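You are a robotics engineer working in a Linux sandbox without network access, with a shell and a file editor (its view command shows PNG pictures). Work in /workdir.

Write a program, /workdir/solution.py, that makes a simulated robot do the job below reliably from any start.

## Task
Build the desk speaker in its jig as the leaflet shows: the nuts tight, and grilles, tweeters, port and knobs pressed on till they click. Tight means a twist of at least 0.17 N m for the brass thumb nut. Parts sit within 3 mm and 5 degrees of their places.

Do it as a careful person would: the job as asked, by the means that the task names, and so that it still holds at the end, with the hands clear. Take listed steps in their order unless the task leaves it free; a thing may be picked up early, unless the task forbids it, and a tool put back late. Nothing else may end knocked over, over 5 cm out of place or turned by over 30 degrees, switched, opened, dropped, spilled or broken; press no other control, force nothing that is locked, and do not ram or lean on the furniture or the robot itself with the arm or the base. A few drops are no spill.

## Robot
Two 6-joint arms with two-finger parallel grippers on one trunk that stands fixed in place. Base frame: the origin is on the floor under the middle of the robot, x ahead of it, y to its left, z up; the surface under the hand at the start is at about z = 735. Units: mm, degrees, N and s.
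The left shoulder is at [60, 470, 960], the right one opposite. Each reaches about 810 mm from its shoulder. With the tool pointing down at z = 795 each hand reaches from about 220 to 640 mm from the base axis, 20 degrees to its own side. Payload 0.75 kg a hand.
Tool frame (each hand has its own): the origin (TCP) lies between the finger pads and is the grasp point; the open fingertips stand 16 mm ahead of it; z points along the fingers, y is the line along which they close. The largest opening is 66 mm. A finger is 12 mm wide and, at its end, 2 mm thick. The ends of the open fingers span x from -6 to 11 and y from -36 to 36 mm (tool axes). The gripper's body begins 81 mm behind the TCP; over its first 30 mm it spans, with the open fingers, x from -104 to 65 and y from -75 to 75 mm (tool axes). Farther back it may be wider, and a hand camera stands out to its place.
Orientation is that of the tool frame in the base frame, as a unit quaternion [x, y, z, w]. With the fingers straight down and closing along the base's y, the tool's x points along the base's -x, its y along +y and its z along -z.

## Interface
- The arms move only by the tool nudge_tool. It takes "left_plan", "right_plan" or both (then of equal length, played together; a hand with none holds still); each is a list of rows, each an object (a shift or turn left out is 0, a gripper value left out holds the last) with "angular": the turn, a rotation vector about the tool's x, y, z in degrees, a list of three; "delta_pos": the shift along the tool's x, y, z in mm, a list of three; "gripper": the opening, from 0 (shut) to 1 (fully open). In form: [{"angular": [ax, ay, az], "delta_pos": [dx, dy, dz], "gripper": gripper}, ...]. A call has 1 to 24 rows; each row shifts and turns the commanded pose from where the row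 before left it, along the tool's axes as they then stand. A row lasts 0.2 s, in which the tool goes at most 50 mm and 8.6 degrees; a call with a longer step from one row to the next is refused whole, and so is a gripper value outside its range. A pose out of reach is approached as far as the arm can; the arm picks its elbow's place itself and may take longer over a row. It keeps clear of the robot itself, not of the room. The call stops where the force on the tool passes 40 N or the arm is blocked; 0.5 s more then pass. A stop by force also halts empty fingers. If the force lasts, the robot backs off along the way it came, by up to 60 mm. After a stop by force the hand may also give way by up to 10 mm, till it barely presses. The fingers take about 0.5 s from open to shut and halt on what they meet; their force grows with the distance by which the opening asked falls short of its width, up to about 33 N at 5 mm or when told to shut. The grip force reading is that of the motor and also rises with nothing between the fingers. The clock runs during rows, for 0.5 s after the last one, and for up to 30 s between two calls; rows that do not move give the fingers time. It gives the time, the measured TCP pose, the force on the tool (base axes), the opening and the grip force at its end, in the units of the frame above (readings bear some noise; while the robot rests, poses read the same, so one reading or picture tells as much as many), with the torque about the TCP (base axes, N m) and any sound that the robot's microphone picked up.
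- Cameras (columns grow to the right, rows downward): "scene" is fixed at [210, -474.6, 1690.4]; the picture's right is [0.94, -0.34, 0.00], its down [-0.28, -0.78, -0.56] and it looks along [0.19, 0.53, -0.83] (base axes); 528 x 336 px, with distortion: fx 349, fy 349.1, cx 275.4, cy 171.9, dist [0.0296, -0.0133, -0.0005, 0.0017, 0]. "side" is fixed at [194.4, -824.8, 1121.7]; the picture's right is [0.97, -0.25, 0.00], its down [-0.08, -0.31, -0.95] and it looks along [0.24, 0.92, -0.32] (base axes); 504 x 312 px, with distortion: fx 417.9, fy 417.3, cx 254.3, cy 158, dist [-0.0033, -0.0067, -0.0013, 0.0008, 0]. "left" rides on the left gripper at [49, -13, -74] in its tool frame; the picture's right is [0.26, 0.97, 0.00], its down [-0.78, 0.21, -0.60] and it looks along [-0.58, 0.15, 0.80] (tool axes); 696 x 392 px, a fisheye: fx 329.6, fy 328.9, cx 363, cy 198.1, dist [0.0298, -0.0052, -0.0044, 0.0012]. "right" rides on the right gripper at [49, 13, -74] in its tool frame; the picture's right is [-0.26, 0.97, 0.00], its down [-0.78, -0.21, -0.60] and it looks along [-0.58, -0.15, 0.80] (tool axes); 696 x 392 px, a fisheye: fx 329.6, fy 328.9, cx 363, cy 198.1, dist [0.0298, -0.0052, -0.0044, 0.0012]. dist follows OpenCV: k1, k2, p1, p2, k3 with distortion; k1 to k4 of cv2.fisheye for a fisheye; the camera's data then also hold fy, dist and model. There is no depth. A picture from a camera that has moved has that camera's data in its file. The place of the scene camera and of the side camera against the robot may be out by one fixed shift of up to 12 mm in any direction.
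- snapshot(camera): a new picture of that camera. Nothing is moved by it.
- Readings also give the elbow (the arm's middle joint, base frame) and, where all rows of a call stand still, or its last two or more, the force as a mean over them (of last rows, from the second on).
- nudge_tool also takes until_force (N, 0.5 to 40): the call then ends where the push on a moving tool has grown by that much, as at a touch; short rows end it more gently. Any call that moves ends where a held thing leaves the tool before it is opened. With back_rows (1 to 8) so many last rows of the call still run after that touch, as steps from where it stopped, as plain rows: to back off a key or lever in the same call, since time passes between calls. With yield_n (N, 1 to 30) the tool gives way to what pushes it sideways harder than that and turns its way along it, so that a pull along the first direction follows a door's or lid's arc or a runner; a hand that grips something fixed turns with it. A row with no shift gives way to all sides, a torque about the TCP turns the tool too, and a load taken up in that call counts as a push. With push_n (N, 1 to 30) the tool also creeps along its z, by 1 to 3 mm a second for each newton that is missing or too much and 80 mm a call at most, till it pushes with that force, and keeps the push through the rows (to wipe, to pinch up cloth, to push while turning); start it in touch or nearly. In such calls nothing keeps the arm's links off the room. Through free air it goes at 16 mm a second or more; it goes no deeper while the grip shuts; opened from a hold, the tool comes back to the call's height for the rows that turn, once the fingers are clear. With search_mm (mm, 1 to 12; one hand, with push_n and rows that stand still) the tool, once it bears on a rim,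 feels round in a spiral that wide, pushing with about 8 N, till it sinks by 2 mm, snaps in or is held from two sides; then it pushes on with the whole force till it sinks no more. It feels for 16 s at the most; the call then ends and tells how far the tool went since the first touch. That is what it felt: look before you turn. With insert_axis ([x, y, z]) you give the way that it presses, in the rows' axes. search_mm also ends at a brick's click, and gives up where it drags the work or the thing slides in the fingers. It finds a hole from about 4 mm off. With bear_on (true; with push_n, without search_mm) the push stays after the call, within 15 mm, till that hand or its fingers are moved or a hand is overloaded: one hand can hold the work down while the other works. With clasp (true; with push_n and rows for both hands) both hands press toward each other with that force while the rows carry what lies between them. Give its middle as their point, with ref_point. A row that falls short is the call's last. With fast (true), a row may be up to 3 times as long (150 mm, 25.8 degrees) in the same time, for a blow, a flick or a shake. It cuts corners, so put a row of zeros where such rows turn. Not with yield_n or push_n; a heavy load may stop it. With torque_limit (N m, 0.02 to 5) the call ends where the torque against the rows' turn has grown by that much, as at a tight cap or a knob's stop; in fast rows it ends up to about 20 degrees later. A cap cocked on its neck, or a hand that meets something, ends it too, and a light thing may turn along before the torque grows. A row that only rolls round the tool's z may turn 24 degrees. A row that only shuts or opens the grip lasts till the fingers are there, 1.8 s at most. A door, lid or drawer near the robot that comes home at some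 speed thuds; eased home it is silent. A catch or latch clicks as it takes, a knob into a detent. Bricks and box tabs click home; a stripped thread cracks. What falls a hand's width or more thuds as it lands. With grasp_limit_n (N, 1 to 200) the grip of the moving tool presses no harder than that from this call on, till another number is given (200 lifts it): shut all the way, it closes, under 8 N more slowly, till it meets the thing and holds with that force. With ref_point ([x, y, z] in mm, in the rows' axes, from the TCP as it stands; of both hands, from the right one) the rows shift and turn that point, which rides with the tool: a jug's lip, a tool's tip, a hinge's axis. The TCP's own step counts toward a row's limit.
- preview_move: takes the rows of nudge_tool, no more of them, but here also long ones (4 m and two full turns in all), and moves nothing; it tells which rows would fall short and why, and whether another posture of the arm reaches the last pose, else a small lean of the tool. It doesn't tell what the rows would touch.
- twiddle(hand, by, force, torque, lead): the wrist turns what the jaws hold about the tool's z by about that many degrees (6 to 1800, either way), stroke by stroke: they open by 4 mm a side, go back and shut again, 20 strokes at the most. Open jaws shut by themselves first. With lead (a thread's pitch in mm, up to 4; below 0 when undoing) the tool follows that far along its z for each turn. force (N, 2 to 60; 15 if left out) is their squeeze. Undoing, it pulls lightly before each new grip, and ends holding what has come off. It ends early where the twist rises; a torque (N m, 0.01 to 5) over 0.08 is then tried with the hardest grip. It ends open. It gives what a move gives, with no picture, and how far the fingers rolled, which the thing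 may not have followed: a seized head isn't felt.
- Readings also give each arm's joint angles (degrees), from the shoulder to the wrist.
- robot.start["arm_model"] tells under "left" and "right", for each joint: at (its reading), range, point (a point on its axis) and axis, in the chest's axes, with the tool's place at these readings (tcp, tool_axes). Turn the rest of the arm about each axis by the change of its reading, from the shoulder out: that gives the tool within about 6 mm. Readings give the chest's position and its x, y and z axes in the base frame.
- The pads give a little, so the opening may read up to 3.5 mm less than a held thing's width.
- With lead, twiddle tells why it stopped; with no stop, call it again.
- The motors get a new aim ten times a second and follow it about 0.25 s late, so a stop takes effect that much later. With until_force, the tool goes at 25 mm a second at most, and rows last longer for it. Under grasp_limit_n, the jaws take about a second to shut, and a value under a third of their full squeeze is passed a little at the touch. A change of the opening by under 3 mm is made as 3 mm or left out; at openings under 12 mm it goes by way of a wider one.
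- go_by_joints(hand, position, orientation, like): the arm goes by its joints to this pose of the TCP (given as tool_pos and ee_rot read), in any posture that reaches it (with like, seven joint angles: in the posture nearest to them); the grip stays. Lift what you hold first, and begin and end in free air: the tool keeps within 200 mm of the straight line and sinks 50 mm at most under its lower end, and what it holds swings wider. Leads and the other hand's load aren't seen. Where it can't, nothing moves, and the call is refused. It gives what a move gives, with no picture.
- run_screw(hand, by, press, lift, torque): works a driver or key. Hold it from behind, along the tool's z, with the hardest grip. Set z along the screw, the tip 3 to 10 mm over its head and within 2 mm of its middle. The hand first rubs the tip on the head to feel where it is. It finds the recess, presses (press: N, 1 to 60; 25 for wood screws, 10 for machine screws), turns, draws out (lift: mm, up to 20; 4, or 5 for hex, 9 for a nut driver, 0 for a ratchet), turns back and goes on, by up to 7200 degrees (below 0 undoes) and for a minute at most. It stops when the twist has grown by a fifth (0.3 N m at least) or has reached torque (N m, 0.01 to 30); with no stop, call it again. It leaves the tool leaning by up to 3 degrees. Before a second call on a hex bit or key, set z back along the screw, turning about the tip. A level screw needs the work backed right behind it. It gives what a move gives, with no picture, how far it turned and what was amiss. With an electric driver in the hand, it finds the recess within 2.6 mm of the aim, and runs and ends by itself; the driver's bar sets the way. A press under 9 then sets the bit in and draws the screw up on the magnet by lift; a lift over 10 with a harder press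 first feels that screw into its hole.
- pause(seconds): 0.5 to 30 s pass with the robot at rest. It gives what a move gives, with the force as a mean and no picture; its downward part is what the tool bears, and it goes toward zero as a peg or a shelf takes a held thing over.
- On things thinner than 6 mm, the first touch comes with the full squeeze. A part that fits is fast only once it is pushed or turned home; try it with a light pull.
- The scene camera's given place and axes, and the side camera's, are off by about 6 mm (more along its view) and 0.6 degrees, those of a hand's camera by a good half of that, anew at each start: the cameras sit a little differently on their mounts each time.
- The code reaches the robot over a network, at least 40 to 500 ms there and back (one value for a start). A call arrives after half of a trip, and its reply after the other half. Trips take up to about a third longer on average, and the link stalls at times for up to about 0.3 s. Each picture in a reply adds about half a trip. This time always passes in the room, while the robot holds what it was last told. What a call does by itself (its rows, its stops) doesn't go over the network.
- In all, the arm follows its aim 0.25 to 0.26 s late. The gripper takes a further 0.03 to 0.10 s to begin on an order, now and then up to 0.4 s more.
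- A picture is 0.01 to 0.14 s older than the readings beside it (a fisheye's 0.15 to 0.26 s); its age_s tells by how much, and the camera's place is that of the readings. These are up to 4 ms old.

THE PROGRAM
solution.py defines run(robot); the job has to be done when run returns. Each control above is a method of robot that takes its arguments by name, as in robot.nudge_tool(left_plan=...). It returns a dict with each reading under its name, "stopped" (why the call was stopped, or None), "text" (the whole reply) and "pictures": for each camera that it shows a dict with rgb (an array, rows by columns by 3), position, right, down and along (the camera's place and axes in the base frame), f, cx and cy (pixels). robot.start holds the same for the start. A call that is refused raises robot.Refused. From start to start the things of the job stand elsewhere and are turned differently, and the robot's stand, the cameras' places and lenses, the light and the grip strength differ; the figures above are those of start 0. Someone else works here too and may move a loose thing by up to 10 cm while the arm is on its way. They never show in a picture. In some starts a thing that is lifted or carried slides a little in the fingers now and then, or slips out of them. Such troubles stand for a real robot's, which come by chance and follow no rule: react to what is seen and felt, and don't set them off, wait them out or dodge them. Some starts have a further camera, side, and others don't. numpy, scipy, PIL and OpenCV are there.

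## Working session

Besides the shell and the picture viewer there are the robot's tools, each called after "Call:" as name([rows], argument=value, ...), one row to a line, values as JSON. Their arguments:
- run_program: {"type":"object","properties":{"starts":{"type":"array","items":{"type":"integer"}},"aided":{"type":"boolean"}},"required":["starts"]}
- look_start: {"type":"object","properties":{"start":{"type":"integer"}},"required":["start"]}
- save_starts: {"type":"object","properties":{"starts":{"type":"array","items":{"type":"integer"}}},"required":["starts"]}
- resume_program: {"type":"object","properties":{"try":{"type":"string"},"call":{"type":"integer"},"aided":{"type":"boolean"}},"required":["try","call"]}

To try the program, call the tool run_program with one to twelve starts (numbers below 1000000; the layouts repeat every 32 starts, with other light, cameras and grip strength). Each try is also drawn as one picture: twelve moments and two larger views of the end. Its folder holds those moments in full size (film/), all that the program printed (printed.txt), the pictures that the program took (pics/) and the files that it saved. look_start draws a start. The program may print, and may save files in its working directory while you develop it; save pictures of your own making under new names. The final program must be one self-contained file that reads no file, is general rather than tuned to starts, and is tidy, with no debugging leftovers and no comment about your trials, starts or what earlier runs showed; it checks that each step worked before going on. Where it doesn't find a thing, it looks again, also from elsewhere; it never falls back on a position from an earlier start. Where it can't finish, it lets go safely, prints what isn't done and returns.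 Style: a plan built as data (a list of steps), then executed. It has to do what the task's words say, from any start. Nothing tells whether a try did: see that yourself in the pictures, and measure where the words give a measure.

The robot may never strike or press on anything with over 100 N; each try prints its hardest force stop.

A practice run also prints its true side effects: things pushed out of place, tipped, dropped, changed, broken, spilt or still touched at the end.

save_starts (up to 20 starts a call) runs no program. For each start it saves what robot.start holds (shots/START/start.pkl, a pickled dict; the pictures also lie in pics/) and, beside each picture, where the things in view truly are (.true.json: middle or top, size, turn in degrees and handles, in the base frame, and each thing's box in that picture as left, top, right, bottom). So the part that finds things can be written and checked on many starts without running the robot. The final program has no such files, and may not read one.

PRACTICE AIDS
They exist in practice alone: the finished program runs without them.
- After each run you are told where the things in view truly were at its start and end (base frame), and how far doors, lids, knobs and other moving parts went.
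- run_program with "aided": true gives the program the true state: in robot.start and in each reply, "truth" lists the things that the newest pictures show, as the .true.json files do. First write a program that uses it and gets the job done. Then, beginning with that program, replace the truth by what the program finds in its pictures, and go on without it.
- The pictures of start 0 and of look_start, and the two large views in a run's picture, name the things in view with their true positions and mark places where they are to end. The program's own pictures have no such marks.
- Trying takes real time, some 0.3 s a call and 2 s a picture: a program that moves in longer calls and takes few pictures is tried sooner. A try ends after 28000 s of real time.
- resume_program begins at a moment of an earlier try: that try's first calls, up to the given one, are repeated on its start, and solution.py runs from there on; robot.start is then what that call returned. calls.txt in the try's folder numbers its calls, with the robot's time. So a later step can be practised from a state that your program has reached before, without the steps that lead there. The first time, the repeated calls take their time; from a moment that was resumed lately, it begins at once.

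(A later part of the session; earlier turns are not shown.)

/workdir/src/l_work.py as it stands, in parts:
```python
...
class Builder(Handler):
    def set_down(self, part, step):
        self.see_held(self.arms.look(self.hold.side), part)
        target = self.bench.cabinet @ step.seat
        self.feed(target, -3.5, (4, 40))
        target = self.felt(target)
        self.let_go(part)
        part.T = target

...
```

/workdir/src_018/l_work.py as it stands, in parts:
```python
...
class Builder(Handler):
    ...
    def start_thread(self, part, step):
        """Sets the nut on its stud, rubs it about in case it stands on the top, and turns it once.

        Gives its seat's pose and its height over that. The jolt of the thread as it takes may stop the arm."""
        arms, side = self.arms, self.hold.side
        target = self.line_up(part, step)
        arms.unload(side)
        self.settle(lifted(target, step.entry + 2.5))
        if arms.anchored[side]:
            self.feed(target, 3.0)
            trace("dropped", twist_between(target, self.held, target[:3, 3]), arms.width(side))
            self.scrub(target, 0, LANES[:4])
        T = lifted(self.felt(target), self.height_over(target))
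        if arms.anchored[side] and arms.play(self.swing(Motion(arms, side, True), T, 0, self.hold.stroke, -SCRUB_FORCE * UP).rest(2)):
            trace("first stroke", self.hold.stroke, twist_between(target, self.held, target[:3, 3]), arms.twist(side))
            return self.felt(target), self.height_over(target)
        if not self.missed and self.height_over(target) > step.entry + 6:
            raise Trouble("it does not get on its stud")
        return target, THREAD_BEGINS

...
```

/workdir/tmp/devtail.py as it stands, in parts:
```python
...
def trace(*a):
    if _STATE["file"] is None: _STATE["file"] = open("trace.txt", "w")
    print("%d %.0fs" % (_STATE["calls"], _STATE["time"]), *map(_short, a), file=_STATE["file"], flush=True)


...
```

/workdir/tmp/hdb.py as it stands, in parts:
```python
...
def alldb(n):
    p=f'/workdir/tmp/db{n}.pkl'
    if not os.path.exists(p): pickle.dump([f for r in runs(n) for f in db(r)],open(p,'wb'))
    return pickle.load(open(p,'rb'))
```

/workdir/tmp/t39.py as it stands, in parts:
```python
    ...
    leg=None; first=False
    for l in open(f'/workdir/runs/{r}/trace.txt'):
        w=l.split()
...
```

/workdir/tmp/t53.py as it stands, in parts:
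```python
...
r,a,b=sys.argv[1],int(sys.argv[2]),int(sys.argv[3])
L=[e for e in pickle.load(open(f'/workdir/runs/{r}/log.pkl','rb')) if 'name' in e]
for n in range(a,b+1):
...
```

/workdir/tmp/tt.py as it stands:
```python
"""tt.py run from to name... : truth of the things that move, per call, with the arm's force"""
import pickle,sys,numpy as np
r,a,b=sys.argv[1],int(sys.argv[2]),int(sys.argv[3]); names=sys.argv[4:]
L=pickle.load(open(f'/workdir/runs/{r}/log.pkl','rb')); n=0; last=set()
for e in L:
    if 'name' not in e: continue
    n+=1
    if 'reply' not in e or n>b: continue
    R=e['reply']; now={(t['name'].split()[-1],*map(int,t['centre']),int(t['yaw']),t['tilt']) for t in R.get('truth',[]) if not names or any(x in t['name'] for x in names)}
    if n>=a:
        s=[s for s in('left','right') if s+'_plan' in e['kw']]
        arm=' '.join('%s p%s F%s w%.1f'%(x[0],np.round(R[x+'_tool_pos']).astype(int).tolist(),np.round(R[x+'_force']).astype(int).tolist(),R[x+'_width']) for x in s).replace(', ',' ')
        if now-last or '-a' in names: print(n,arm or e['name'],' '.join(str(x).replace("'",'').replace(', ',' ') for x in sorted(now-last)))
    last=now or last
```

```bash
cd /workdir/tmp; cat > t63.py <<'E'
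"""t63.py RUN_startN: pads relative to the dividers, smoothed, by leg"""
import pickle,numpy as np,sys,re
np.set_printoptions(suppress=True,precision=1,linewidth=200)
LAY=pickle.load(open('lay.pkl','rb'))
for r in sys.argv[1:]:
    s=int(r.split('start')[1]); C=LAY[s%32][1][:2,3]
    L=[e for e in pickle.load(open(f'/workdir/runs/{r}/log.pkl','rb')) if 'name' in e]
    marks=[(int(l.split()[0]),' '.join(l.split()[2:4]).replace('LEG ','')) for l in open(f'/workdir/runs/{r}/trace.txt') if (' LEG ' in l and 'set_down' not in l) or 'first stroke' in l]
    inside=lambda t:abs(t['centre'][1]-C[1])<135 and abs(t['centre'][0]-C[0])<65
    def rel(n):
        T=L[n].get('reply',{}).get('truth',[]); out=np.full(4,np.nan)
        for t in T:
            if 'pad' in t['name'] and t['centre'][2]<762 and inside(t):
                k=t['centre'][1]>C[1]; out[2*k:2*k+2]=np.array(t['centre'][:2])-C-(0,84.5*(2*k-1))
        return out
    A=np.array([rel(n) for n in range(len(L))]); print('==',r); line=''
    for (m,name),(m2,_) in zip(marks,marks[1:]+[(len(L),'')]):
        seg=A[m:m2]; seg=seg[~np.isnan(seg).all(1)]
        if len(seg) and name not in('pad',): line+=' | %d %s %s'%(m,name.split()[0][:5],' '.join('%.0f'%v for v in np.nanmean(seg[-5:],0)))
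    print(line)
E
python -W ignore t63.py 018_start{32,33,34,37,39,41,45,48,51,55}
```

```text
== 018_start32
 | 228 baffl 1 -2 1 -0 | 254 nut 1 -2 -0 -2 | 279 first 1 -2 0 -0 | 327 nut 1 -2 0 -0 | 349 first 1 -2 0 -0 | 403 nut 1 -2 0 -0 | 430 first 2 -2 1 -0 | 619 nut 2 -2 1 -0 | 636 first 1 -2 0 -0 | 825 nut 1 -2 0 -1 | 846 first 1 -2 0 -2 | 1035 nut 1 -2 -0 -2 | 1054 first 1 -2 1 -2 | 1243 nut 1 -2 1 -2 | 1261 first 1 -2 1 -2 | 1450 nut 1 -2 1 -2 | 1471 first 0 -2 1 -2
== 018_start33
 | 218 baffl 1 -0 1 -0 | 246 nut 1 -0 2 0 | 269 first 1 -0 2 0 | 344 nut 1 -0 2 0 | 365 first 2 -0 3 0 | 414 nut 1 1 3 2 | 440 first -1 -0 1 0 | 509 nut -1 -0 1 0 | 520 nut -1 -0 1 0 | 531 nut -1 -0 1 0 | 542 nut -2 -0 1 0 | 553 nut -2 0 1 0 | 564 nut -2 0 1 0 | 575 nut -2 0 1 0 | 586 nut -2 0 1 0 | 597 nut -2 0 1 0 | 608 nut -2 0 1 0 | 619 nut -2 0 1 0 | 630 nut -2 0 1 0 | 641 nut -2 0 1 0 | 652 nut -2 0 1 0 | 663 nut -2 0 1 0 | 674 nut -2 0 1 0 | 685 nut -3 0 1 0 | 711 drive -3 0 1 0 | 734 drive -3 0 1 0 | 772 grill -3 0 1 0 | 800 grill -3 0 1 0 | 820 port -3 0 1 1 | 848 tweet -3 0 1 0 | 870 tweet -3 0 1 0 | 907 knob -3 0 1 0 | 928 knob -3 0 1 0
== 018_start34
 | 235 baffl 1 -0 0 -0 | 262 nut 1 -0 1 -0 | 282 first 1 -0 0 -0 | 341 nut 1 0 0 -0 | 352 nut 1 0 0 0 | 363 nut 1 0 0 0 | 374 nut 1 0 -1 0 | 385 nut 1 0 -1 0 | 396 nut 1 0 -1 0 | 407 nut 1 0 -1 0 | 418 nut 1 0 -1 0 | 429 nut 1 0 -1 0 | 440 nut 1 0 -1 0 | 451 nut 1 0 -1 0 | 462 nut 1 0 -1 0 | 473 nut 0 0 -1 0 | 484 nut 0 0 -2 0 | 495 nut 0 0 -2 -0 | 506 nut 0 0 -2 0 | 517 nut 0 0 -2 0 | 528 nut -1 -0 -2 -0 | 549 first -0 -2 -1 -2 | 645 nut -2 -2 -2 -2 | 667 first -1 -2 -1 -2 | 797 drive -1 -2 -1 -2 | 819 drive -2 -2 -1 -2 | 859 grill -2 -2 -1 -2 | 882 grill -1 -2 -1 -2 | 903 port -2 -2 -1 -1 | 933 tweet -2 -2 -1 -2 | 956 tweet -2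 -2 -1 -2 | 1005 knob -2 -2 -1 -2 | 1045 knob -2 -2 -1 -2
== 018_start37
 | 313 baffl 2 -2 0 -0 | 339 nut 2 -2 -0 -0 | 358 first 3 -0 0 2 | 412 nut 3 -0 0 2 | 436 first 3 -0 0 2 | 442 nut 3 -0 0 2 | 449 nut 3 -0 0 2 | 456 nut 3 -0 0 2 | 463 nut 3 -0 0 2 | 470 nut 3 -0 0 2 | 477 nut 3 -0 0 2 | 482 nut 3 -0 0 2 | 489 nut 3 -0 0 2 | 496 nut 4 -0 0 2 | 519 first 6 -0 1 2 | 575 nut 5 -2 0 0 | 598 first 4 -2 -1 0 | 686 drive 4 -2 -1 0 | 710 drive 4 -2 -1 0 | 744 grill 4 -2 -1 0 | 836 grill 5 -2 -1 0 | 859 grill 5 -2 -1 0 | 880 port 5 -2 -1 0 | 929 tweet 5 -2 -1 2 | 1018 tweet 5 -2 -1 2 | 1064 tweet 4 -2 -1 2 | 1089 knob 4 -2 -1 2 | 1096 knob 4 -2 -1 2 | 1115 knob 4 -2 -1 0
== 018_start39
 | 312 baffl 0 2 0 -0 | 336 nut 0 1 0 -1 | 359 first 0 -0 1 -2 | 410 nut 0 0 0 -0 | 421 nut -1 2 0 0 | 432 nut -1 0 0 0 | 443 nut -1 0 0 0 | 454 nut -1 0 0 -0 | 465 nut -1 0 0 -0 | 476 nut -1 0 -1 -0 | 487 nut -1 0 -1 0 | 498 nut -1 0 -1 0 | 509 nut -1 0 -1 0 | 520 nut -1 0 -1 0 | 531 nut -1 0 -1 0 | 542 nut -1 0 -1 0 | 553 nut -1 0 -1 0 | 564 nut -1 0 -1 0 | 575 nut -1 0 -1 0 | 586 nut -1 0 -2 0 | 597 nut -0 2 -1 2 | 620 first -0 -0 -1 0 | 688 nut 1 -0 -0 0 | 716 first 0 0 -1 0 | 809 drive 0 0 -1 0 | 832 drive 0 0 -1 0 | 869 grill 0 0 0 0 | 891 grill 0 0 -0 0 | 919 port 0 -0 -1 0 | 957 tweet 1 0 0 0 | 1002 tweet 0 -0 -1 0 | 1047 knob 0 -0 -1 0 | 1139 knob 1 -0 0 2
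== 018_start41
 | 287 baffl 2 -0 0 -0 | 314 nut 2 0 -0 0 | 335 first 2 -0 -1 -0 | 387 nut 1 0 -2 0 | 398 nut 1 0 -2 0 | 409 nut 1 0 -2 0 | 420 nut 1 0 -2 0 | 431 nut 1 0 -2 0 | 442 nut 1 0 -3 0 | 453 nut 1 0 -3 0 | 464 nut 1 0 -3 0 | 475 nut 1 0 -3 0 | 486 nut 1 0 -4 2 | 497 nut 1 0 -4 0 | 508 nut 1 0 -4 2 | 519 nut 1 0 -4 2 | 530 nut 1 -0 -5 2 | 541 nut 1 0 -5 2 | 552 nut 1 0 -5 2 | 563 nut 0 0 -5 2 | 574 nut 1 1 -5 2 | 595 first 3 -0 -4 0 | 638 nut 5 -2 -3 0 | 661 first 4 -2 -5 0 | 757 drive 4 -2 -5 0 | 780 drive 4 -2 -5 0 | 844 grill 4 -2 -5 0 | 867 grill 4 -2 -5 0 | 891 port 4 -2 -5 0 | 928 tweet 4 -2 -5 0 | 956 tweet 4 -2 -5 0 | 1002 knob 4 -2 -5 0 | 1027 knob 4 -2 -5 0
== 018_start45
 | 256 baffl -1 2 0 0 | 279 nut -2 2 1 2 | 301 first -1 2 2 1 | 361 nut -2 0 0 0 | 435 nut -1 1 1 1 | 462 first -3 -0 0 -2 | 564 nut -3 -0 0 -2 | 575 nut -3 -0 0 -2 | 586 nut -3 -0 0 -0 | 597 nut -3 -0 0 -0 | 608 nut -3 -0 0 -0 | 619 nut -3 -0 0 -0 | 630 nut -3 0 0 0 | 641 nut -3 2 0 0 | 652 nut -3 2 0 0 | 663 nut -3 2 0 0 | 674 nut -3 2 0 0 | 685 nut -4 2 0 0 | 696 nut -3 2 0 0 | 707 nut -4 2 0 0 | 718 nut -4 2 0 0 | 729 nut -4 2 0 0 | 740 nut -4 2 0 0 | 767 drive -4 2 0 0 | 789 drive -4 2 0 0 | 828 grill -4 2 0 0 | 856 grill -4 0 0 -0 | 892 port -4 0 0 -0 | 923 tweet -4 0 0 -0 | 957 tweet -4 0 0 -0 | 985 knob -4 0 0 -0 | 1017 knob -4 0 0 -0 | 1028 knob -4 0 0 -0
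== 018_start48
 | 277 baffl 0 -0 -1 -0 | 302 nut 0 -1 -2 -1 | 324 first 0 -0 -2 -0 | 385 nut 0 -0 -2 -0 | 405 first 0 -0 -2 -0 | 479 nut -0 -0 -2 -0 | 502 first -1 0 -2 0 | 540 nut -1 0 -2 0 | 559 first -2 -0 -2 -0 | 611 drive -2 -0 -2 -0 | 635 drive -2 -0 -2 -0 | 657 grill -2 -1 -2 -1 | 678 grill -2 -2 -2 -0 | 699 port -2 -2 -2 -0 | 724 tweet -2 -2 0 2 | 816 tweet -3 -3 -1 2 | 837 tweet -3 -4 -1 2 | 859 knob -3 -4 -1 2 | 895 knob -3 -4 -1 2
== 018_start51
 | 271 baffl -2 -2 0 -0 | 300 nut -2 -2 -1 -1 | 320 first -2 0 0 0 | 379 nut -2 0 -1 0 | 401 first -3 -0 -2 0 | 488 nut -3 -0 -2 0 | 515 first -3 0 -2 0 | 528 nut -3 0 -2 0 | 548 first -3 -2 -2 -2 | 629 nut -3 -2 -2 -2 | 652 first -3 -2 -1 -2 | 785 drive -3 -2 -1 -2 | 808 drive -3 -2 -1 -2 | 844 grill -3 -2 -1 -2 | 864 grill -3 -2 -1 -2 | 885 port -3 -2 -2 -2 | 935 tweet -3 -2 -2 -2 | 958 tweet -4 -2 -2 -2 | 1005 knob -4 -2 -2 -2 | 1040 knob -4 -2 -2 -2 | 1139 knob -4 -2 -2 -2
== 018_start55
 | 195 baffl 0 -2 0 -0 | 225 nut 0 -1 0 -0 | 247 first 0 -0 1 0 | 300 nut 0 -0 1 0 | 322 first 1 0 1 0 | 372 nut 1 -1 1 0 | 398 first 1 -2 1 0 | 456 nut 1 -2 0 0 | 467 nut 0 -2 0 0 | 478 nut 0 -2 0 0 | 489 nut 0 -2 0 0 | 500 nut 0 -2 0 0 | 511 nut 0 -2 0 0 | 522 nut 0 -2 0 0 | 533 nut 0 -2 0 0 | 544 nut 0 -2 0 0 | 555 nut 0 -2 0 0 | 566 nut 0 -2 0 0 | 577 nut 0 -2 0 0 | 588 nut 0 -2 0 0 | 599 nut 0 -2 0 0 | 610 nut 0 -2 1 0 | 621 nut 0 -2 0 0 | 632 nut 0 -2 0 0 | 658 drive 0 -2 0 0 | 682 drive 0 -2 0 0 | 718 grill 0 -2 1 0 | 746 grill 1 -0 1 2 | 778 port 0 -2 0 0 | 836 tweet 0 -0 0 2 | 877 tweet 1 -0 2 2 | 948 tweet 1 -2 1 2 | 993 tweet 1 -2 2 2 | 1016 tweet 1 -2 2 2 | 1026 tweet 0 -2 1 2 | 1064 knob 0 -2 1 2 | 1083 knob 0 -2 1 2
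```

```bash
cd /workdir/tmp; awk '$1>=386 && $1<=410' ../runs/018_start41/trace.txt | cut -c1-170; python tt.py 018_start41 398 420 -a pad baffle | cut -c1-170
```

```text
387 766s places [([0.88], [433.0, 199.0])]
387 766s look for nut [447.3 212.2 815.4] True [432.9 198.9 814.2]
387 766s LEG nut 3.30 screw_on left 0 225 [432.9 198.9 814.2] -30.00 [434.4 198.4 813.0] 74.67
389 769s sight nut 0.88 85 0.59 [-0.10 0.43 0.13 -0.02 -0.18 0.00]
391 771s sight nut 0.86 83 0.56 [-0.41 0.30 0.07 0.01 -0.02 -0.00]
392 774s down [0.07 0.06 -1.11]
393 776s shut 22.90 7.10 [0.39 -0.18 0.32]
394 778s SAID nudge_tool stopped in row 4 (left hand): the held thing left the tool; the commanded pose is now the measured one stopped in row 4 (left hand): the held thi
394 778s LOST nut it slipped out of the fingers
398 783s places [([0.88, 0.12], [433.0, 201.0])]
398 783s look for nut [433.6 199.4 841.9] True [433.2 200.6 814.2]
398 783s LEG nut 3.30 screw_on left 0 225 [433.2 200.6 814.2] -30.00 [434.4 198.4 813.0] 74.67
400 786s sight nut 0.90 87 0.59 [-0.48 -0.00 0.37 -0.03 -0.14 -0.00]
402 788s sight nut 0.85 82 0.56 [-0.02 -0.10 -0.14 0.04 -0.02 0.00]
403 790s down [-0.90 1.13 -0.47]
404 793s shut 22.90 6.50 [0.10 0.05 0.37]
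405 795s SAID nudge_tool stopped in row 4 (left hand): the held thing left the tool; the commanded pose is now the measured one stopped in row 4 (left hand): the held thi
405 795s LOST nut it slipped out of the fingers
409 799s places [([0.87], [433.0, 201.0])]
409 799s look for nut [431.9 201.1 839.0] True [433.3 200.7 813.9]
409 799s LEG nut 3.30 screw_on left 0 225 [433.3 200.7 813.9] -30.00 [434.4 198.4 813.0] 74.67
398 snapshot 
399 l p[421 210 900] F[-6 4 0] w65.9 
400 snapshot 
401 l p[434 203 850] F[-6 4 0] w35.9 
402 snapshot 
403 l p[435 204 834] F[2 -1 2] w35.9 
404 l p[433 203 833] F[3 -1 7] w22.9 
405 l p[433 203 859] F[-2 1 0] w0.0 
406 l p[435 201 874] F[0 -1 -5] w0.0 
407 go_by_joints 
408 l p[374 244 907] F[8 -5 -2] w65.7 
409 snapshot 
410 l p[421 211 900] F[-6 5 0] w65.7 
411 snapshot 
412 l p[434 204 849] F[-8 4 1] w35.9 
413 snapshot 
414 l p[433 203 834] F[2 0 3] w35.9 
415 l p[433 203 833] F[-2 1 4] w22.9 
416 l p[432 203 860] F[-2 2 0] w0.4 
417 l p[435 200 874] F[1 -1 -5] w0.4 
418 go_by_joints 
419 l p[374 244 908] F[8 -5 -2] w65.9 
420 snapshot 
```

```bash
cd /workdir/tmp; cat > t64.py <<'E'
"""t64.py RUN..: pad 'seated' fits against truth relative to dividers' x"""
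from hdb import *
LAY=pickle.load(open('lay.pkl','rb'))
for n in sys.argv[1:]:
  cur=None; line=''
  for f in alldb(n):
    if f['fit']=='seated' and f.get('name')=='pad' and f['true']:
        s=int(f['run'].split('start')[1]); C=LAY[s%32][1][:2,3]
        D=[t['centre'] for t in f['truth'] if 'divider' in t['name'] and abs(t['centre'][0]-C[0])<6 and t['centre'][2]<777]
        c=np.array(f['true']['centre'][:2]); k=np.sign(c[1]-C[1])
        ref=np.mean([np.array(d[:2])-(0,42*np.sign(d[1]-C[1])) for d in D],0) if D else C
        t=c-ref-(0,84.5*k); key=(f['run'],f['leg'])
        if key!=cur: line and print(line); cur=key; line='%s %s p%d k%+d:'%(f['run'].replace('_start',':'),f['leg'][3][0],f['leg'][4],k)
        line+='  [%+.1f %+.1f|%+.1f %+.1f]'%(*f['n'][3:5],*t)
  print(line)
E
python t64.py 018 016 | cut -c1-200
```

```text
018:32 l p8 k-1:  [-0.7 -1.0|+0.0 -0.5]
018:32 l p0 k+1:  [+0.3 +0.8|+0.0 +0.5]
018:33 r p8 k-1:  [+0.0 -0.8|+1.0 -1.0]
018:33 l p0 k+1:  [+0.4 +3.0|+1.0 +3.0]  [+1.8 +1.4|+2.0 +1.0]  [-0.3 -0.1|+1.0 -1.0]
018:34 r p24 k-1:  [+1.4 -0.6|+1.0 -1.0]
018:34 l p0 k+1:  [+0.6 -0.5|+0.0 -1.0]
018:35 r p0 k-1:  [-0.7 +0.5|+0.0 +0.0]
018:35 l p0 k+1:  [-0.6 +0.8|+0.0 +1.0]
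018:36 r p0 k-1:  [-1.0 -1.3|-1.0 -0.5]  [+2.1 +1.0|+2.0 +1.5]  [-1.6 -1.5|-1.0 -1.5]  [-0.2 -1.7|+0.0 -1.5]
018:36 l p0 k+1:  [-0.7 +2.3|-1.0 +2.5]  [+2.5 -0.5|+2.0 -0.5]  [-1.2 -0.0|-1.0 +0.5]
018:37 r p8 k-1:  [-0.4 -1.1|-1.0 -0.5]  [-0.9 -1.3|+0.0 -2.5]  [+1.2 +0.0|+2.0 +0.0]
018:37 l p0 k+1:  [+0.3 +1.4|+1.0 +0.5]  [-0.6 +0.9|+0.0 +0.5]
018:39 r p16 k-1:  [-1.9 -0.3|-2.0 -0.5]  [-0.3 +0.7|+0.0 +0.5]
018:39 l p0 k+1:  [+0.5 -0.6|+1.0 -0.5]
018:41 r p8 k-1:  [-1.4 -0.8|-1.0 -0.5]  [+1.4 +0.8|+2.0 +0.5]  [-1.2 -1.9|-1.0 -2.5]  [-0.6 -1.8|+0.0 -2.5]  [+1.3 +0.3|+2.0 -0.5]
018:41 l p0 k+1:  [-1.0 +0.6|-1.0 +0.5]  [+0.7 -2.9|+1.0 -3.5]  [-0.0 +2.3|+0.0 +2.0]  [-0.5 +0.4|+0.0 +0.0]
018:45 l p24 k-1:  [-1.3 +1.7|-1.0 +1.5]
018:45 l p0 k+1:  [-2.3 +1.1|-3.5 +1.0]  [+0.1 +0.8|+0.5 +0.0]
018:48 r p0 k-1:  [+0.3 +0.3|+1.0 +0.5]
018:48 l p8 k+1:  [-0.3 -1.2|+0.0 -1.5]  [-0.7 +0.1|-0.5 +0.5]
018:51 r p24 k-1:  [-2.5 -1.1|-1.5 -1.0]  [-2.6 -0.9|-2.0 -1.5]
018:51 l p0 k+1:  [-0.7 +0.2|+0.0 -0.5]
018:55 l p8 k-1:  [-1.1 -0.5|-1.0 -0.5]
018:55 l p0 k+1:  [+0.0 +0.0|+0.0 -0.5]
016:6 r p8 k-1:  [-2.7 -1.7|-3.0 -1.5]  [+1.2 -0.8|+1.0 -0.5]
016:6 l p0 k+1:  [+0.8 +0.7|+1.0 +0.5]
016:8 r p0 k-1:  [+1.4 -0.2|+1.5 +0.0]
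016:8 l p8 k+1:  [+0.0 +0.7|+0.5 +0.0]
016:11 l p24 k-1:  [-2.5 +0.1|-2.0 -1.0]  [-2.5 +0.0|-2.0 -1.0]  [-2.4 +0.1|-2.0 +0.0]  [-2.4 +0.3|-2.0 +0.0]  [-2.4 +0.6|-2.0 +0.5]
016:11 l p0 k+1:  [+1.0 -0.3|+1.0 -0.5]
016:13 l p24 k-1:  [-5.9 +0.4|-6.5 +0.5]  [-5.8 +0.3|-6.5 +0.5]  [-5.8 +0.4|-6.5 +0.5]  [-5.8 +0.3|-6.5 +0.5]  [-5.8 +0.4|-6.5 +0.5]  [-5.8 +0.4|-6.5 +0.5]  [-5.8 +0.4|-6.5 +0.5]  [-5.8 +0.3|-6.5 +0.5
016:13 l p0 k+1:  [-1.1 -0.1|-1.0 +0.5]
016:14 r p16 k-1:  [+0.2 -0.4|-1.5 +0.5]
016:14 l p0 k+1:  [-0.2 +0.2|-0.5 +0.5]
016:15 r p24 k-1:  [+2.0 +1.0|+2.5 +0.5]  [+1.2 +10.0|+2.0 +10.5]  [+1.1 +10.4|+2.0 +10.5]  [+0.9 +10.2|+2.0 +10.5]  [+2.0 +10.5|+2.0 +10.5]  [+1.0 +10.1|+2.0 +10.5]  [+1.3 +10.0|+2.0 +10.5]  [+1.0 +1
016:15 r p-20 k-1:  [+2.5 -3.3|-21.0 -2.5]  [+2.2 -3.6|-21.0 -2.5]  [+2.6 -3.8|-21.0 -2.5]  [+2.5 -7.8|-18.0 -4.5]
016:15 l p0 k+1:  [+0.7 +0.5|+1.0 +0.5]
016:20 r p16 k-1:  [-1.3 -2.2|-2.5 -2.0]  [-1.4 -1.5|-2.5 -0.5]  [-0.0 +0.9|+1.5 +0.5]
016:20 l p0 k+1:  [+0.1 -0.3|+0.5 -0.5]
016:22 r p16 k-1:  [-0.7 +0.7|+0.5 +0.5]
016:22 l p0 k+1:  [+0.2 -0.1|+0.5 -0.5]
016:28 r p16 k-1:  [+0.2 +0.6|+2.0 +0.5]
016:28 l p0 k+1:  [-0.1 -0.0|+0.0 +0.5]
016:29 r p0 k-1:  [-1.5 -1.0|-1.0 -1.0]  [+1.5 -0.3|+2.0 -1.0]
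016:29 l p0 k+1:  [-0.3 -0.6|+0.0 -1.0]
016:30 r p8 k-1:  [-0.2 +1.0|+1.0 +0.5]
016:30 l p0 k+1:  [-0.5 -0.2|+0.0 -0.5]
016:31 l p8 k-1:  [-1.4 -0.1|-2.0 -0.5]
016:31 l p0 k+1:  [+1.1 -0.5|+1.0 -0.5]
```

```bash
cd /workdir; cat src/i_plan.py; sed -n 95,226p src/h_bench.py
```

```text
# ---------------------------------------------------------------------------------------------
# Choosing how to hold a part, and by which way it gets to its place
# ---------------------------------------------------------------------------------------------

PICK_SLACK, RELEASE_SLACK = 11.0, 6.0
RELAY_COST, HOPELESS = 5.0, 40.0
LONGEST_STROKE, LEFT_TILT = 240, 8
BACKED_OFF = pose((15, 0, -70))
SHOULDER_MOUNT = (174.0, 362.0)  # it reaches so far ahead, from so far aside on
HAND_CORNERS = [(x, s * y, z) for x, y, z in ((76, 30, -85), (34, 75, -81), (-32, 75, -81), (-104, 25, -98)) for s in SIGNS]


class Slant:
    """A turn of a part about its lowest corner, with a shift that keeps that corner off the walls till it is so deep.

    righting: row by row, the shares of the turn and of the shift, and a swing to the side in degrees."""

    def __init__(self, corner, turn, shift, depth=0.0, righting=()):
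        self.corner, self.turn, self.shift = (np.array(vector, float) for vector in (corner, turn, shift))
        self.depth, self.righting = depth, righting

    def pose(self, turn=1.0, shift=1.0, swing=0.0):
        return shifted(turned(pose(), rot_z(swing) @ rot(turn * self.turn), self.corner), shift * self.shift)


SQUARE = Slant((0, 0, 0), (0, 0, 0), (0, 0, 0))


class Step:
    """A part and its seat in the cabinet's axes.

    entry: how far over the seat it may first touch. finish: how it is fixed there.
    release: how it lies in the seat when it is let go. slant: how it is held to get one corner in first.
    hover: where it is held for the first look, from its first touch. stop: another seat to change grip in.
    slack: how far aside of the seat it may show at the end."""

    def __init__(self, kind, seat, entry=0.0, finish="set_down", release=SQUARE, slant=SQUARE, hover=(0, 0, 9),
                 stop=None, slack=4.5):
        self.kind, self.entry, self.finish, self.slant, self.slack = kind, entry, finish, slant, slack
        self.seat, self.hover = pose(seat) if np.ndim(seat) == 1 else seat, np.array(hover, float)
        self.release = self.seat @ release.pose()
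        self.stop = stop and Step(kind, stop, entry, finish, release, slant, hover)

    def approach(self, cabinet):
        return shifted(cabinet @ self.release @ self.slant.pose(), self.entry * UP + self.hover)


class Hold:
    """A hand on a part. G is the tool's pose in the part's axes; stroke is how far it can turn the part in its seat."""

    def __init__(self, side, grip, turn):
        self.side, self.grip, self.pitch, self.stroke = side, grip, turn[1], 0
        self.G = self.planned = grip.tool(*turn)
        self.cost = grip.cost + 0.05 * max(self.pitch, -2 * self.pitch)


class Leg:
    """One carry, to a step's seat. At each end the part counts as turned within its symmetry as the hold needs."""

    def __init__(self, cost, hold=None, step=None, first_turn=None, last_turn=None):
        self.cost, self.hold, self.step, self.first_turn, self.last_turn = cost, hold, step, first_turn, last_turn


def posture_cost(side, T, longest, lowest):
    """What it counts against a pose that the arm is near its limits there."""
    spare = longest - stretch(side, T)
    x, y, _ = apply(T, HAND_CORNERS).T
    if spare < 2 or np.any((x < SHOULDER_MOUNT[0]) & (np.abs(y) > SHOULDER_MOUNT[1])):
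        return np.inf
    _, lift, elbow, roll, bend, spin = joints_of(side, T)
    if lift > lowest or elbow > 165 or abs(roll) > 115 or not 24 < bend < 118 or abs(spin) > 158:
        return np.inf
    return max(0, 16 - spare) / 6 + max(0, lift - lowest + 5) / 3 + max(0, 50 - bend) / 12 + (spin / 110) ** 2


def shortlist(table):
    """The two cheapest holds for each arm and pitch, the cheapest first."""
    holds = []
    for hold in sorted(table, key=lambda hold: table[hold][0]):
        if sum((other.side, other.pitch) == (hold.side, hold.pitch) for other in holds) < 2:
            holds.append(hold)
    return holds


class Planner:
    """Its tables give, for each hold that works at a place, the cost and the part's best turn for it."""

    def __init__(self, bench, part):
        self.bench, self.part, self.kind, self.relief = bench, part, part.kind, bench.relief(part)
        self.limits = {side: (bench.calibration.longest(side), bench.calibration.lowest(side)) for side in SIDES}
        self.turns = [upright(0, 0, 0, -yaw) for yaw in range(0, 360, self.kind.period)]
        self.holds = [Hold(side, grip, turn) for side in SIDES for grip in self.kind.grips for turn in grip.turns]

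    def cost(self, hold, T, approach, slack, bound=np.inf):
        side, grasp = hold.side, T @ hold.G
        cost = posture_cost(side, approach @ hold.G, *self.limits[side]) + hold.cost
        if cost >= bound or any(np.isinf(posture_cost(side, U, *self.limits[side])) for U in (grasp, grasp @ BACKED_OFF)):
            return np.inf
        for failed in self.bench.awkward:
            twist = twist_between(failed, grasp, failed[:3, 3])
            cost += 4 * np.exp(-np.sum(np.square(twist / (60, 60, 60, 20, 20, 20))))
        return cost + self.relief.penalty(apply(grasp, hand_points(side, min(FULL_OPENING, hold.grip.width + slack))))

    def table(self, holds, T, approach, slack):
        table = {}
        for hold in holds:
            for turn in self.turns:
                bound = table.get(hold, (np.inf,))[0]
                cost = self.cost(hold, T @ turn, approach @ turn, slack, bound)
                if cost < bound:
                    table[hold] = cost, turn
        return table

    def taking(self, holds, T):
        return self.table(holds, T, lifted(T, self.kind.height + 10), PICK_SLACK)

    def hardship(self, T):
        """The cost of the easiest way to take the part from a pose."""
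        return min([HOPELESS] + [cost for cost, _ in self.taking(self.holds, T).values()])

    def giving(self, holds, step):
        cabinet = self.bench.cabinet
        if step.finish == "sweep":
            return self.sweeping(holds, [cabinet @ step.along(run, 0) for run in np.linspace(0, step.length, 20)])
        if step.finish == "screw_on":
            return self.turning(holds, cabinet @ step.release, step.approach(cabinet))
        table = self.table(holds, cabinet @ step.release, step.approach(cabinet), RELEASE_SLACK)
        if step.finish == "bed_down":
            return {hold: (cost + max(0, abs(hold.pitch) - 14), turn) for hold, (cost, turn) in table.items()}
        return table

    def sweeping(self, holds, poses):
        """A sweep costs as much as its worst pose."""
        table = self.table(holds, poses[0], lifted(poses[0], RIM), 0)
        return {hold: (max([cost] + [self.cost(hold, T, T, 0) for T in poses]), turn) for hold, (cost, turn) in table.items()}

    def turning(self, holds, T, approach):
        """For a nut, the best turn is the one from which the hand can go on clockwise the farthest."""
        table = {}
        for hold in holds:
            costs = [self.cost(hold, T @ turn, approach @ turn, PICK_SLACK) for turn in self.turns] * 2
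            spins = [joints_of(hold.side, T @ turn @ hold.G)[5] for turn in self.turns] * 2
            for first, turn in enumerate(self.turns):
                for last in range(first + 1, first + LONGEST_STROKE // self.kind.period + 1):
                    if abs(spins[last] - spins[last - 1]) > 60:
                        break
                    stroke = (last - first) * self.kind.period
                    cost = max(costs[first:last + 1]) + 500 / stroke
                    if cost < table.get(hold, (np.inf,))[0]:
                        table[hold], hold.stroke = (cost, turn), stroke
        return table

    def free_places(self):
        """Free places on the table between the arms."""
        angle = np.linspace(0, 2 * np.pi, 24, False)
        disc = np.vstack([r * np.c_[np.cos(angle), np.sin(angle), 0 * angle] for r in np.linspace(0, self.kind.radius, 5)])
        places = []
        for aside, back in product(sorted(range(-200, 201, 20), key=abs), (190, 165, 140, 115)):
            T = upright(self.bench.cabinet[0, 3] - back, aside, TABLE)
            if all(distance(T, U) > 30 for U in places) and self.relief.depths(apply(T, disc))[-1] < 0:
                places.append(T)
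        return places

    def stops(self, step):
        """Where the part may be put down for a while: a free seat, or a free place on the table."""
        cabinet = self.bench.cabinet
        seats = [stop for stop in [step.stop]
                 if stop and all(distance(part.T, cabinet @ stop.seat) > 20 for part in self.bench.parts)]
        places = self.free_places()[:12] if self.kind.foot == TABLE else []
        return seats + [Step(self.kind, inv(cabinet) @ T @ upright(0, 0, 0, yaw), hover=(0, 0, 14))
                        for T in places for yaw in range(0, self.kind.period, 30)]

    def righting(self):
        """The carry to a free place that turns a toppled part the farthest toward its feet. It falls the rest of the way."""
        kind, taking, best = self.kind, self.taking(self.holds, self.part.T), Leg(np.inf)
        places = [T @ upright(0, 0, 0, yaw) for T in self.free_places()[::2] if T[0, 3] > TRUNK_FRONT + 75
                  for yaw in range(0, 360, 30)]
        wanted = min(kind.tilt - LEFT_TILT, TOPPLED_PITCHES[-1] - TOPPLED_PITCHES[0])
        for hold in shortlist(taking):
            room = {1: TOPPLED_PITCHES[-1] - hold.pitch, -1: hold.pitch - TOPPLED_PITCHES[0], 0: 0}[round(hold.G[1, 1])]
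            raised = kind.shape.resting(kind.tilt - min(wanted, room)) @ inv(kind.shape.P)
            so_far = taking[hold][0] + 0.4 * max(0, wanted - room)
            for T in places:
                cost = so_far + self.cost(hold, T @ raised, lifted(T @ raised, 14), RELEASE_SLACK, best.cost - so_far)
                if cost < best.cost:
                    step = Step(kind, inv(self.bench.cabinet) @ T @ raised, finish="tip_down", hover=(0, 0, 14))
                    best = Leg(cost, hold, step, taking[hold][1], pose())
        return best

    def first_leg(self, step):
        """The first carry of the best way to a step's seat, straight or by a stop where the grip is changed."""
        if self.kind.tilt:
            return self.righting()
        taking, giving = self.taking(self.holds, self.part.T), self.giving(self.holds, step)
        best = min((Leg(taking[hold][0] + giving[hold][0], hold, step, taking[hold][1], giving[hold][1])
                    for hold in taking if hold in giving), key=lambda leg: leg.cost, default=Leg(np.inf))
        first, second = shortlist(taking), shortlist(giving)
        if first and second and best.cost > taking[first[0]][0] + giving[second[0]][0] + RELAY_COST:
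            for stop in self.stops(step):
                again = self.taking(second, self.bench.cabinet @ stop.seat)
                onward = RELAY_COST + min((again[hold][0] + giving[hold][0] for hold in again), default=np.inf)
                for hold, (cost, turn) in self.giving(first, stop).items():
                    if taking[hold][0] + cost + onward < best.cost:
                        best = Leg(taking[hold][0] + cost + onward, hold, stop, taking[hold][1], turn)
        return best if best.cost < np.inf else Leg(np.inf)

    def things(self, *without):
        return [(self.host, self.cabinet), *self.others(*without)]

    def mark_fitted(self, part, seat):
        """Once the baffle is on, it and what it covers count as the cabinet."""
        part.fitted, part.T = True, self.cabinet @ seat
        if part.kind is BAFFLE:
            self.host, self.parts = CLOSED_CABINET, [part for part in self.parts if not part.fitted]

    def foreseen(self, part, plan):
        """The bench as it will be when a part's turn comes, if it is the last of its kind."""
        bench = Bench(self.calibration)
        bench.fixtures, bench.parts = self.fixtures, [Part(other.kind, other.T) for other in self.parts if other is not part]
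        for step in plan:
            if bench.loose(step.kind):
                bench.mark_fitted(bench.loose(step.kind)[0], step.seat)
            elif step.kind is part.kind:
                break
        return bench

    def region(self):
        return np.array(KIT_REGION) + self.cabinet[:2, 3:]

    def find_cabinet(self, views):
        fits = [(view.search(CABINET.shape, T, [12, 12, 12, 4, 4, 4], view.eye, 16), view) for view in views
                for _, T in candidates(view, CABINET, CABINET_REGION, yaws=np.arange(-30, 31, 3), most=3)]
        fit, view = max(fits, key=lambda pair: pair[0].share * min(pair[0].count, 400), default=(Fit(None), None))
        trace("cabinet", fit.share, fit.count)
        if fit.share < 0.62 or fit.count < 200:
            return False
        self.calibration.x[24:] = *fit.T[:2, 3], yaw_of(fit.T)
        self.calibration.learn(view.side, view.q, inv(view.T) @ fit.T, fit.information)
        return True

    def calibrate(self, views):
        """Learns the arms' errors from where the empty cabinet shows in the pictures."""
        for view in sorted(views, key=lambda view: np.linalg.norm(view.eye - self.cabinet[:3, 3])):
            view.recalibrate(self.calibration)
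            fit = view.search(CABINET.shape, self.cabinet, [12, 12, 12, 4, 4, 4], view.eye, 50)
            trace("calibrate", view.side, fit.share, fit.count, twist_between(self.cabinet, fit.T, view.eye))
            if fit.share > 0.55 and fit.count > 100:
                self.calibration.learn(view.side, view.q, inv(view.T) @ fit.T, fit.information)

    def find_parts(self, views):
        """Adds the parts that are still lacking, as far as the pictures show them."""
        for view in views:
            view.recalibrate(self.calibration)
        for kind in self.lacking():
            least = KIT[kind][1]
            region, things = self.region(), self.things()
            if kind.foot > TABLE or kind is PAD:
                region[0, 1] -= 45
            found = [pair for view in views for pair in sightings(view, kind, region, things, taken=things + self.fixtures)]
            trace("kind", kind.name)
            for T in best_places(found, least, max(14, 0.4 * min(kind.size))):
                if kind in self.lacking() and not any(
                        covers(kind.shape, part.T, T[:3, 3], 12) for part in self.loose(kind)):
                    self.add(kind, upright(*T[:2, 3], kind.foot, yaw_of(T)))

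    def find_stray(self, view, kind, near, reach):
        """The part that the picture shows about a place, or None: on the table, on its stand, or in or on the cabinet."""
        things, found = self.things(), []
        region = np.clip(near[:2, None] + (-reach, reach), *np.hsplit(self.region(), 2))
        fixtures, inner = self.fixtures + [(JIG, self.cabinet)], CABINET_FOOT + (FACE if self.host is CLOSED_CABINET else FLOOR)
        for foot in {TABLE, kind.foot, inner}:
            known = things[foot == inner:] + fixtures * (foot == TABLE)
            seen = [(score, kind, T) for score, T in sightings(view, kind, region, things, foot, known)]
            for place in odd_places(view, kind, region, foot, known) if kind in TOPPLED else ():
                if covers(self.host, self.cabinet, place[:3, 3], 0) == (foot == inner):
                    seen += fallen_sightings(view, kind, place, things)
            found += [triple for triple in seen if foot != inner or covers(self.host, self.cabinet, triple[2][:3, 3], 0)]
        trace("strays", [(round(score, 2), lying.tilt, T[:3, 3].round().tolist()) for score, lying, T in sorted(found, key=lambda triple: -triple[0])[:6]])
        score, lying, T = max(found, key=lambda triple: triple[0], default=(0, None, None))
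        return Part(lying, levelled(T)) if score > KIT.get(kind, KIT[FULL_RACK])[1] else None

    def add(self, kind, T):
        if kind is FULL_RACK:
            self.fixtures.append((RACK, T))
            self.parts += [Part(DIVIDER, T @ pose((0, y, 0))) for y in RACK_SLOTS]
        else:
            self.fixtures += [(REST, T)] if kind is BAFFLE else []
            self.parts.append(Part(kind, T))

    def relief(self, *without):
        return Relief(self.things(*without) + self.fixtures + [(JIG, self.cabinet)], self.cabinet[0, 3] + STANDS_BEGIN)


class Relief:
    """A map of the heights of the things on the bench, as they are and grown by some margins."""

    CORNER, CELLS = np.array([100, -800]), (750, 1600)
    MARGINS, PENALTIES = (0, 2, 5, 11), np.array([20.0, 3.0, 1.2, 0.5])
    DEEPEST = 8.0  # the hand is somewhat slimmer than its points

    def __init__(self, things, stands):
        self.stands = stands
        heights = np.full(self.CELLS[::-1], TABLE - 1, np.float32)
        tops = [(apply(T, size[5] * UP)[2], self._outline(kind, size, T))
                for shape, T in things for kind, size, _, _ in shape.solids]
        for top, outline in sorted(tops, key=lambda pair: pair[0]):
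            cv2.fillConvexPoly(heights, np.rint(16 * (outline - self.CORNER)).astype(np.int32), float(top), shift=4)
        self.heights = np.array([cv2.dilate(heights, cv2.getStructuringElement(cv2.MORPH_ELLIPSE, (2 * m + 1,) * 2))
                                 for m in self.MARGINS])

    @staticmethod
    def _outline(kind, size, T):
        if kind == "box":
            return apply(T, size[[[0, 1, 5], [3, 1, 5], [3, 4, 5], [0, 4, 5]]])[:, :2]
        angle = np.linspace(0, 2 * np.pi, 20, False)
        return apply(T, size[[0, 1, 5]] + size[3] * np.c_[np.cos(angle), np.sin(angle), 0 * angle])[:, :2]

    def depths(self, points):
        """How far the points lie below the surface at the most, for each margin."""
        cells = np.clip(np.rint(points[:, :2] - self.CORNER).astype(int), 0, np.array(self.CELLS) - 1)
        return (self.heights[:, cells[:, 1], cells[:, 0]] - points[:, 2]).max(1)

    def top_under(self, point):
        """The height of the highest thing within a hand's breadth of a point."""
        return float(self.depths(point * (1, 1, 0) + np.array([(x, y, 0) for x in (-40, 0, 40) for y in (-40, 0, 40)]))[-1])

    def overreach(self, points):
        """How far the points reach into where the leaflet and the other stands may be."""
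        high = points[points[:, 2] > TABLE + 30]
        return (high[:, 0] - self.stands - np.minimum(0.3 * (high[:, 2] - TABLE), 35)).max(initial=0)

    def penalty(self, points):
        """What it counts against a pose that its points come near things, the stands or the trunk."""
        depths, near = self.depths(points), 0.08 * max(0, TRUNK_FRONT - points[:, 0].min())
        if depths[0] > self.DEEPEST:
            return np.inf
        return self.PENALTIES @ np.clip(depths / 8, 0, 5) ** 0.5 + 0.15 * self.overreach(points) + near
```

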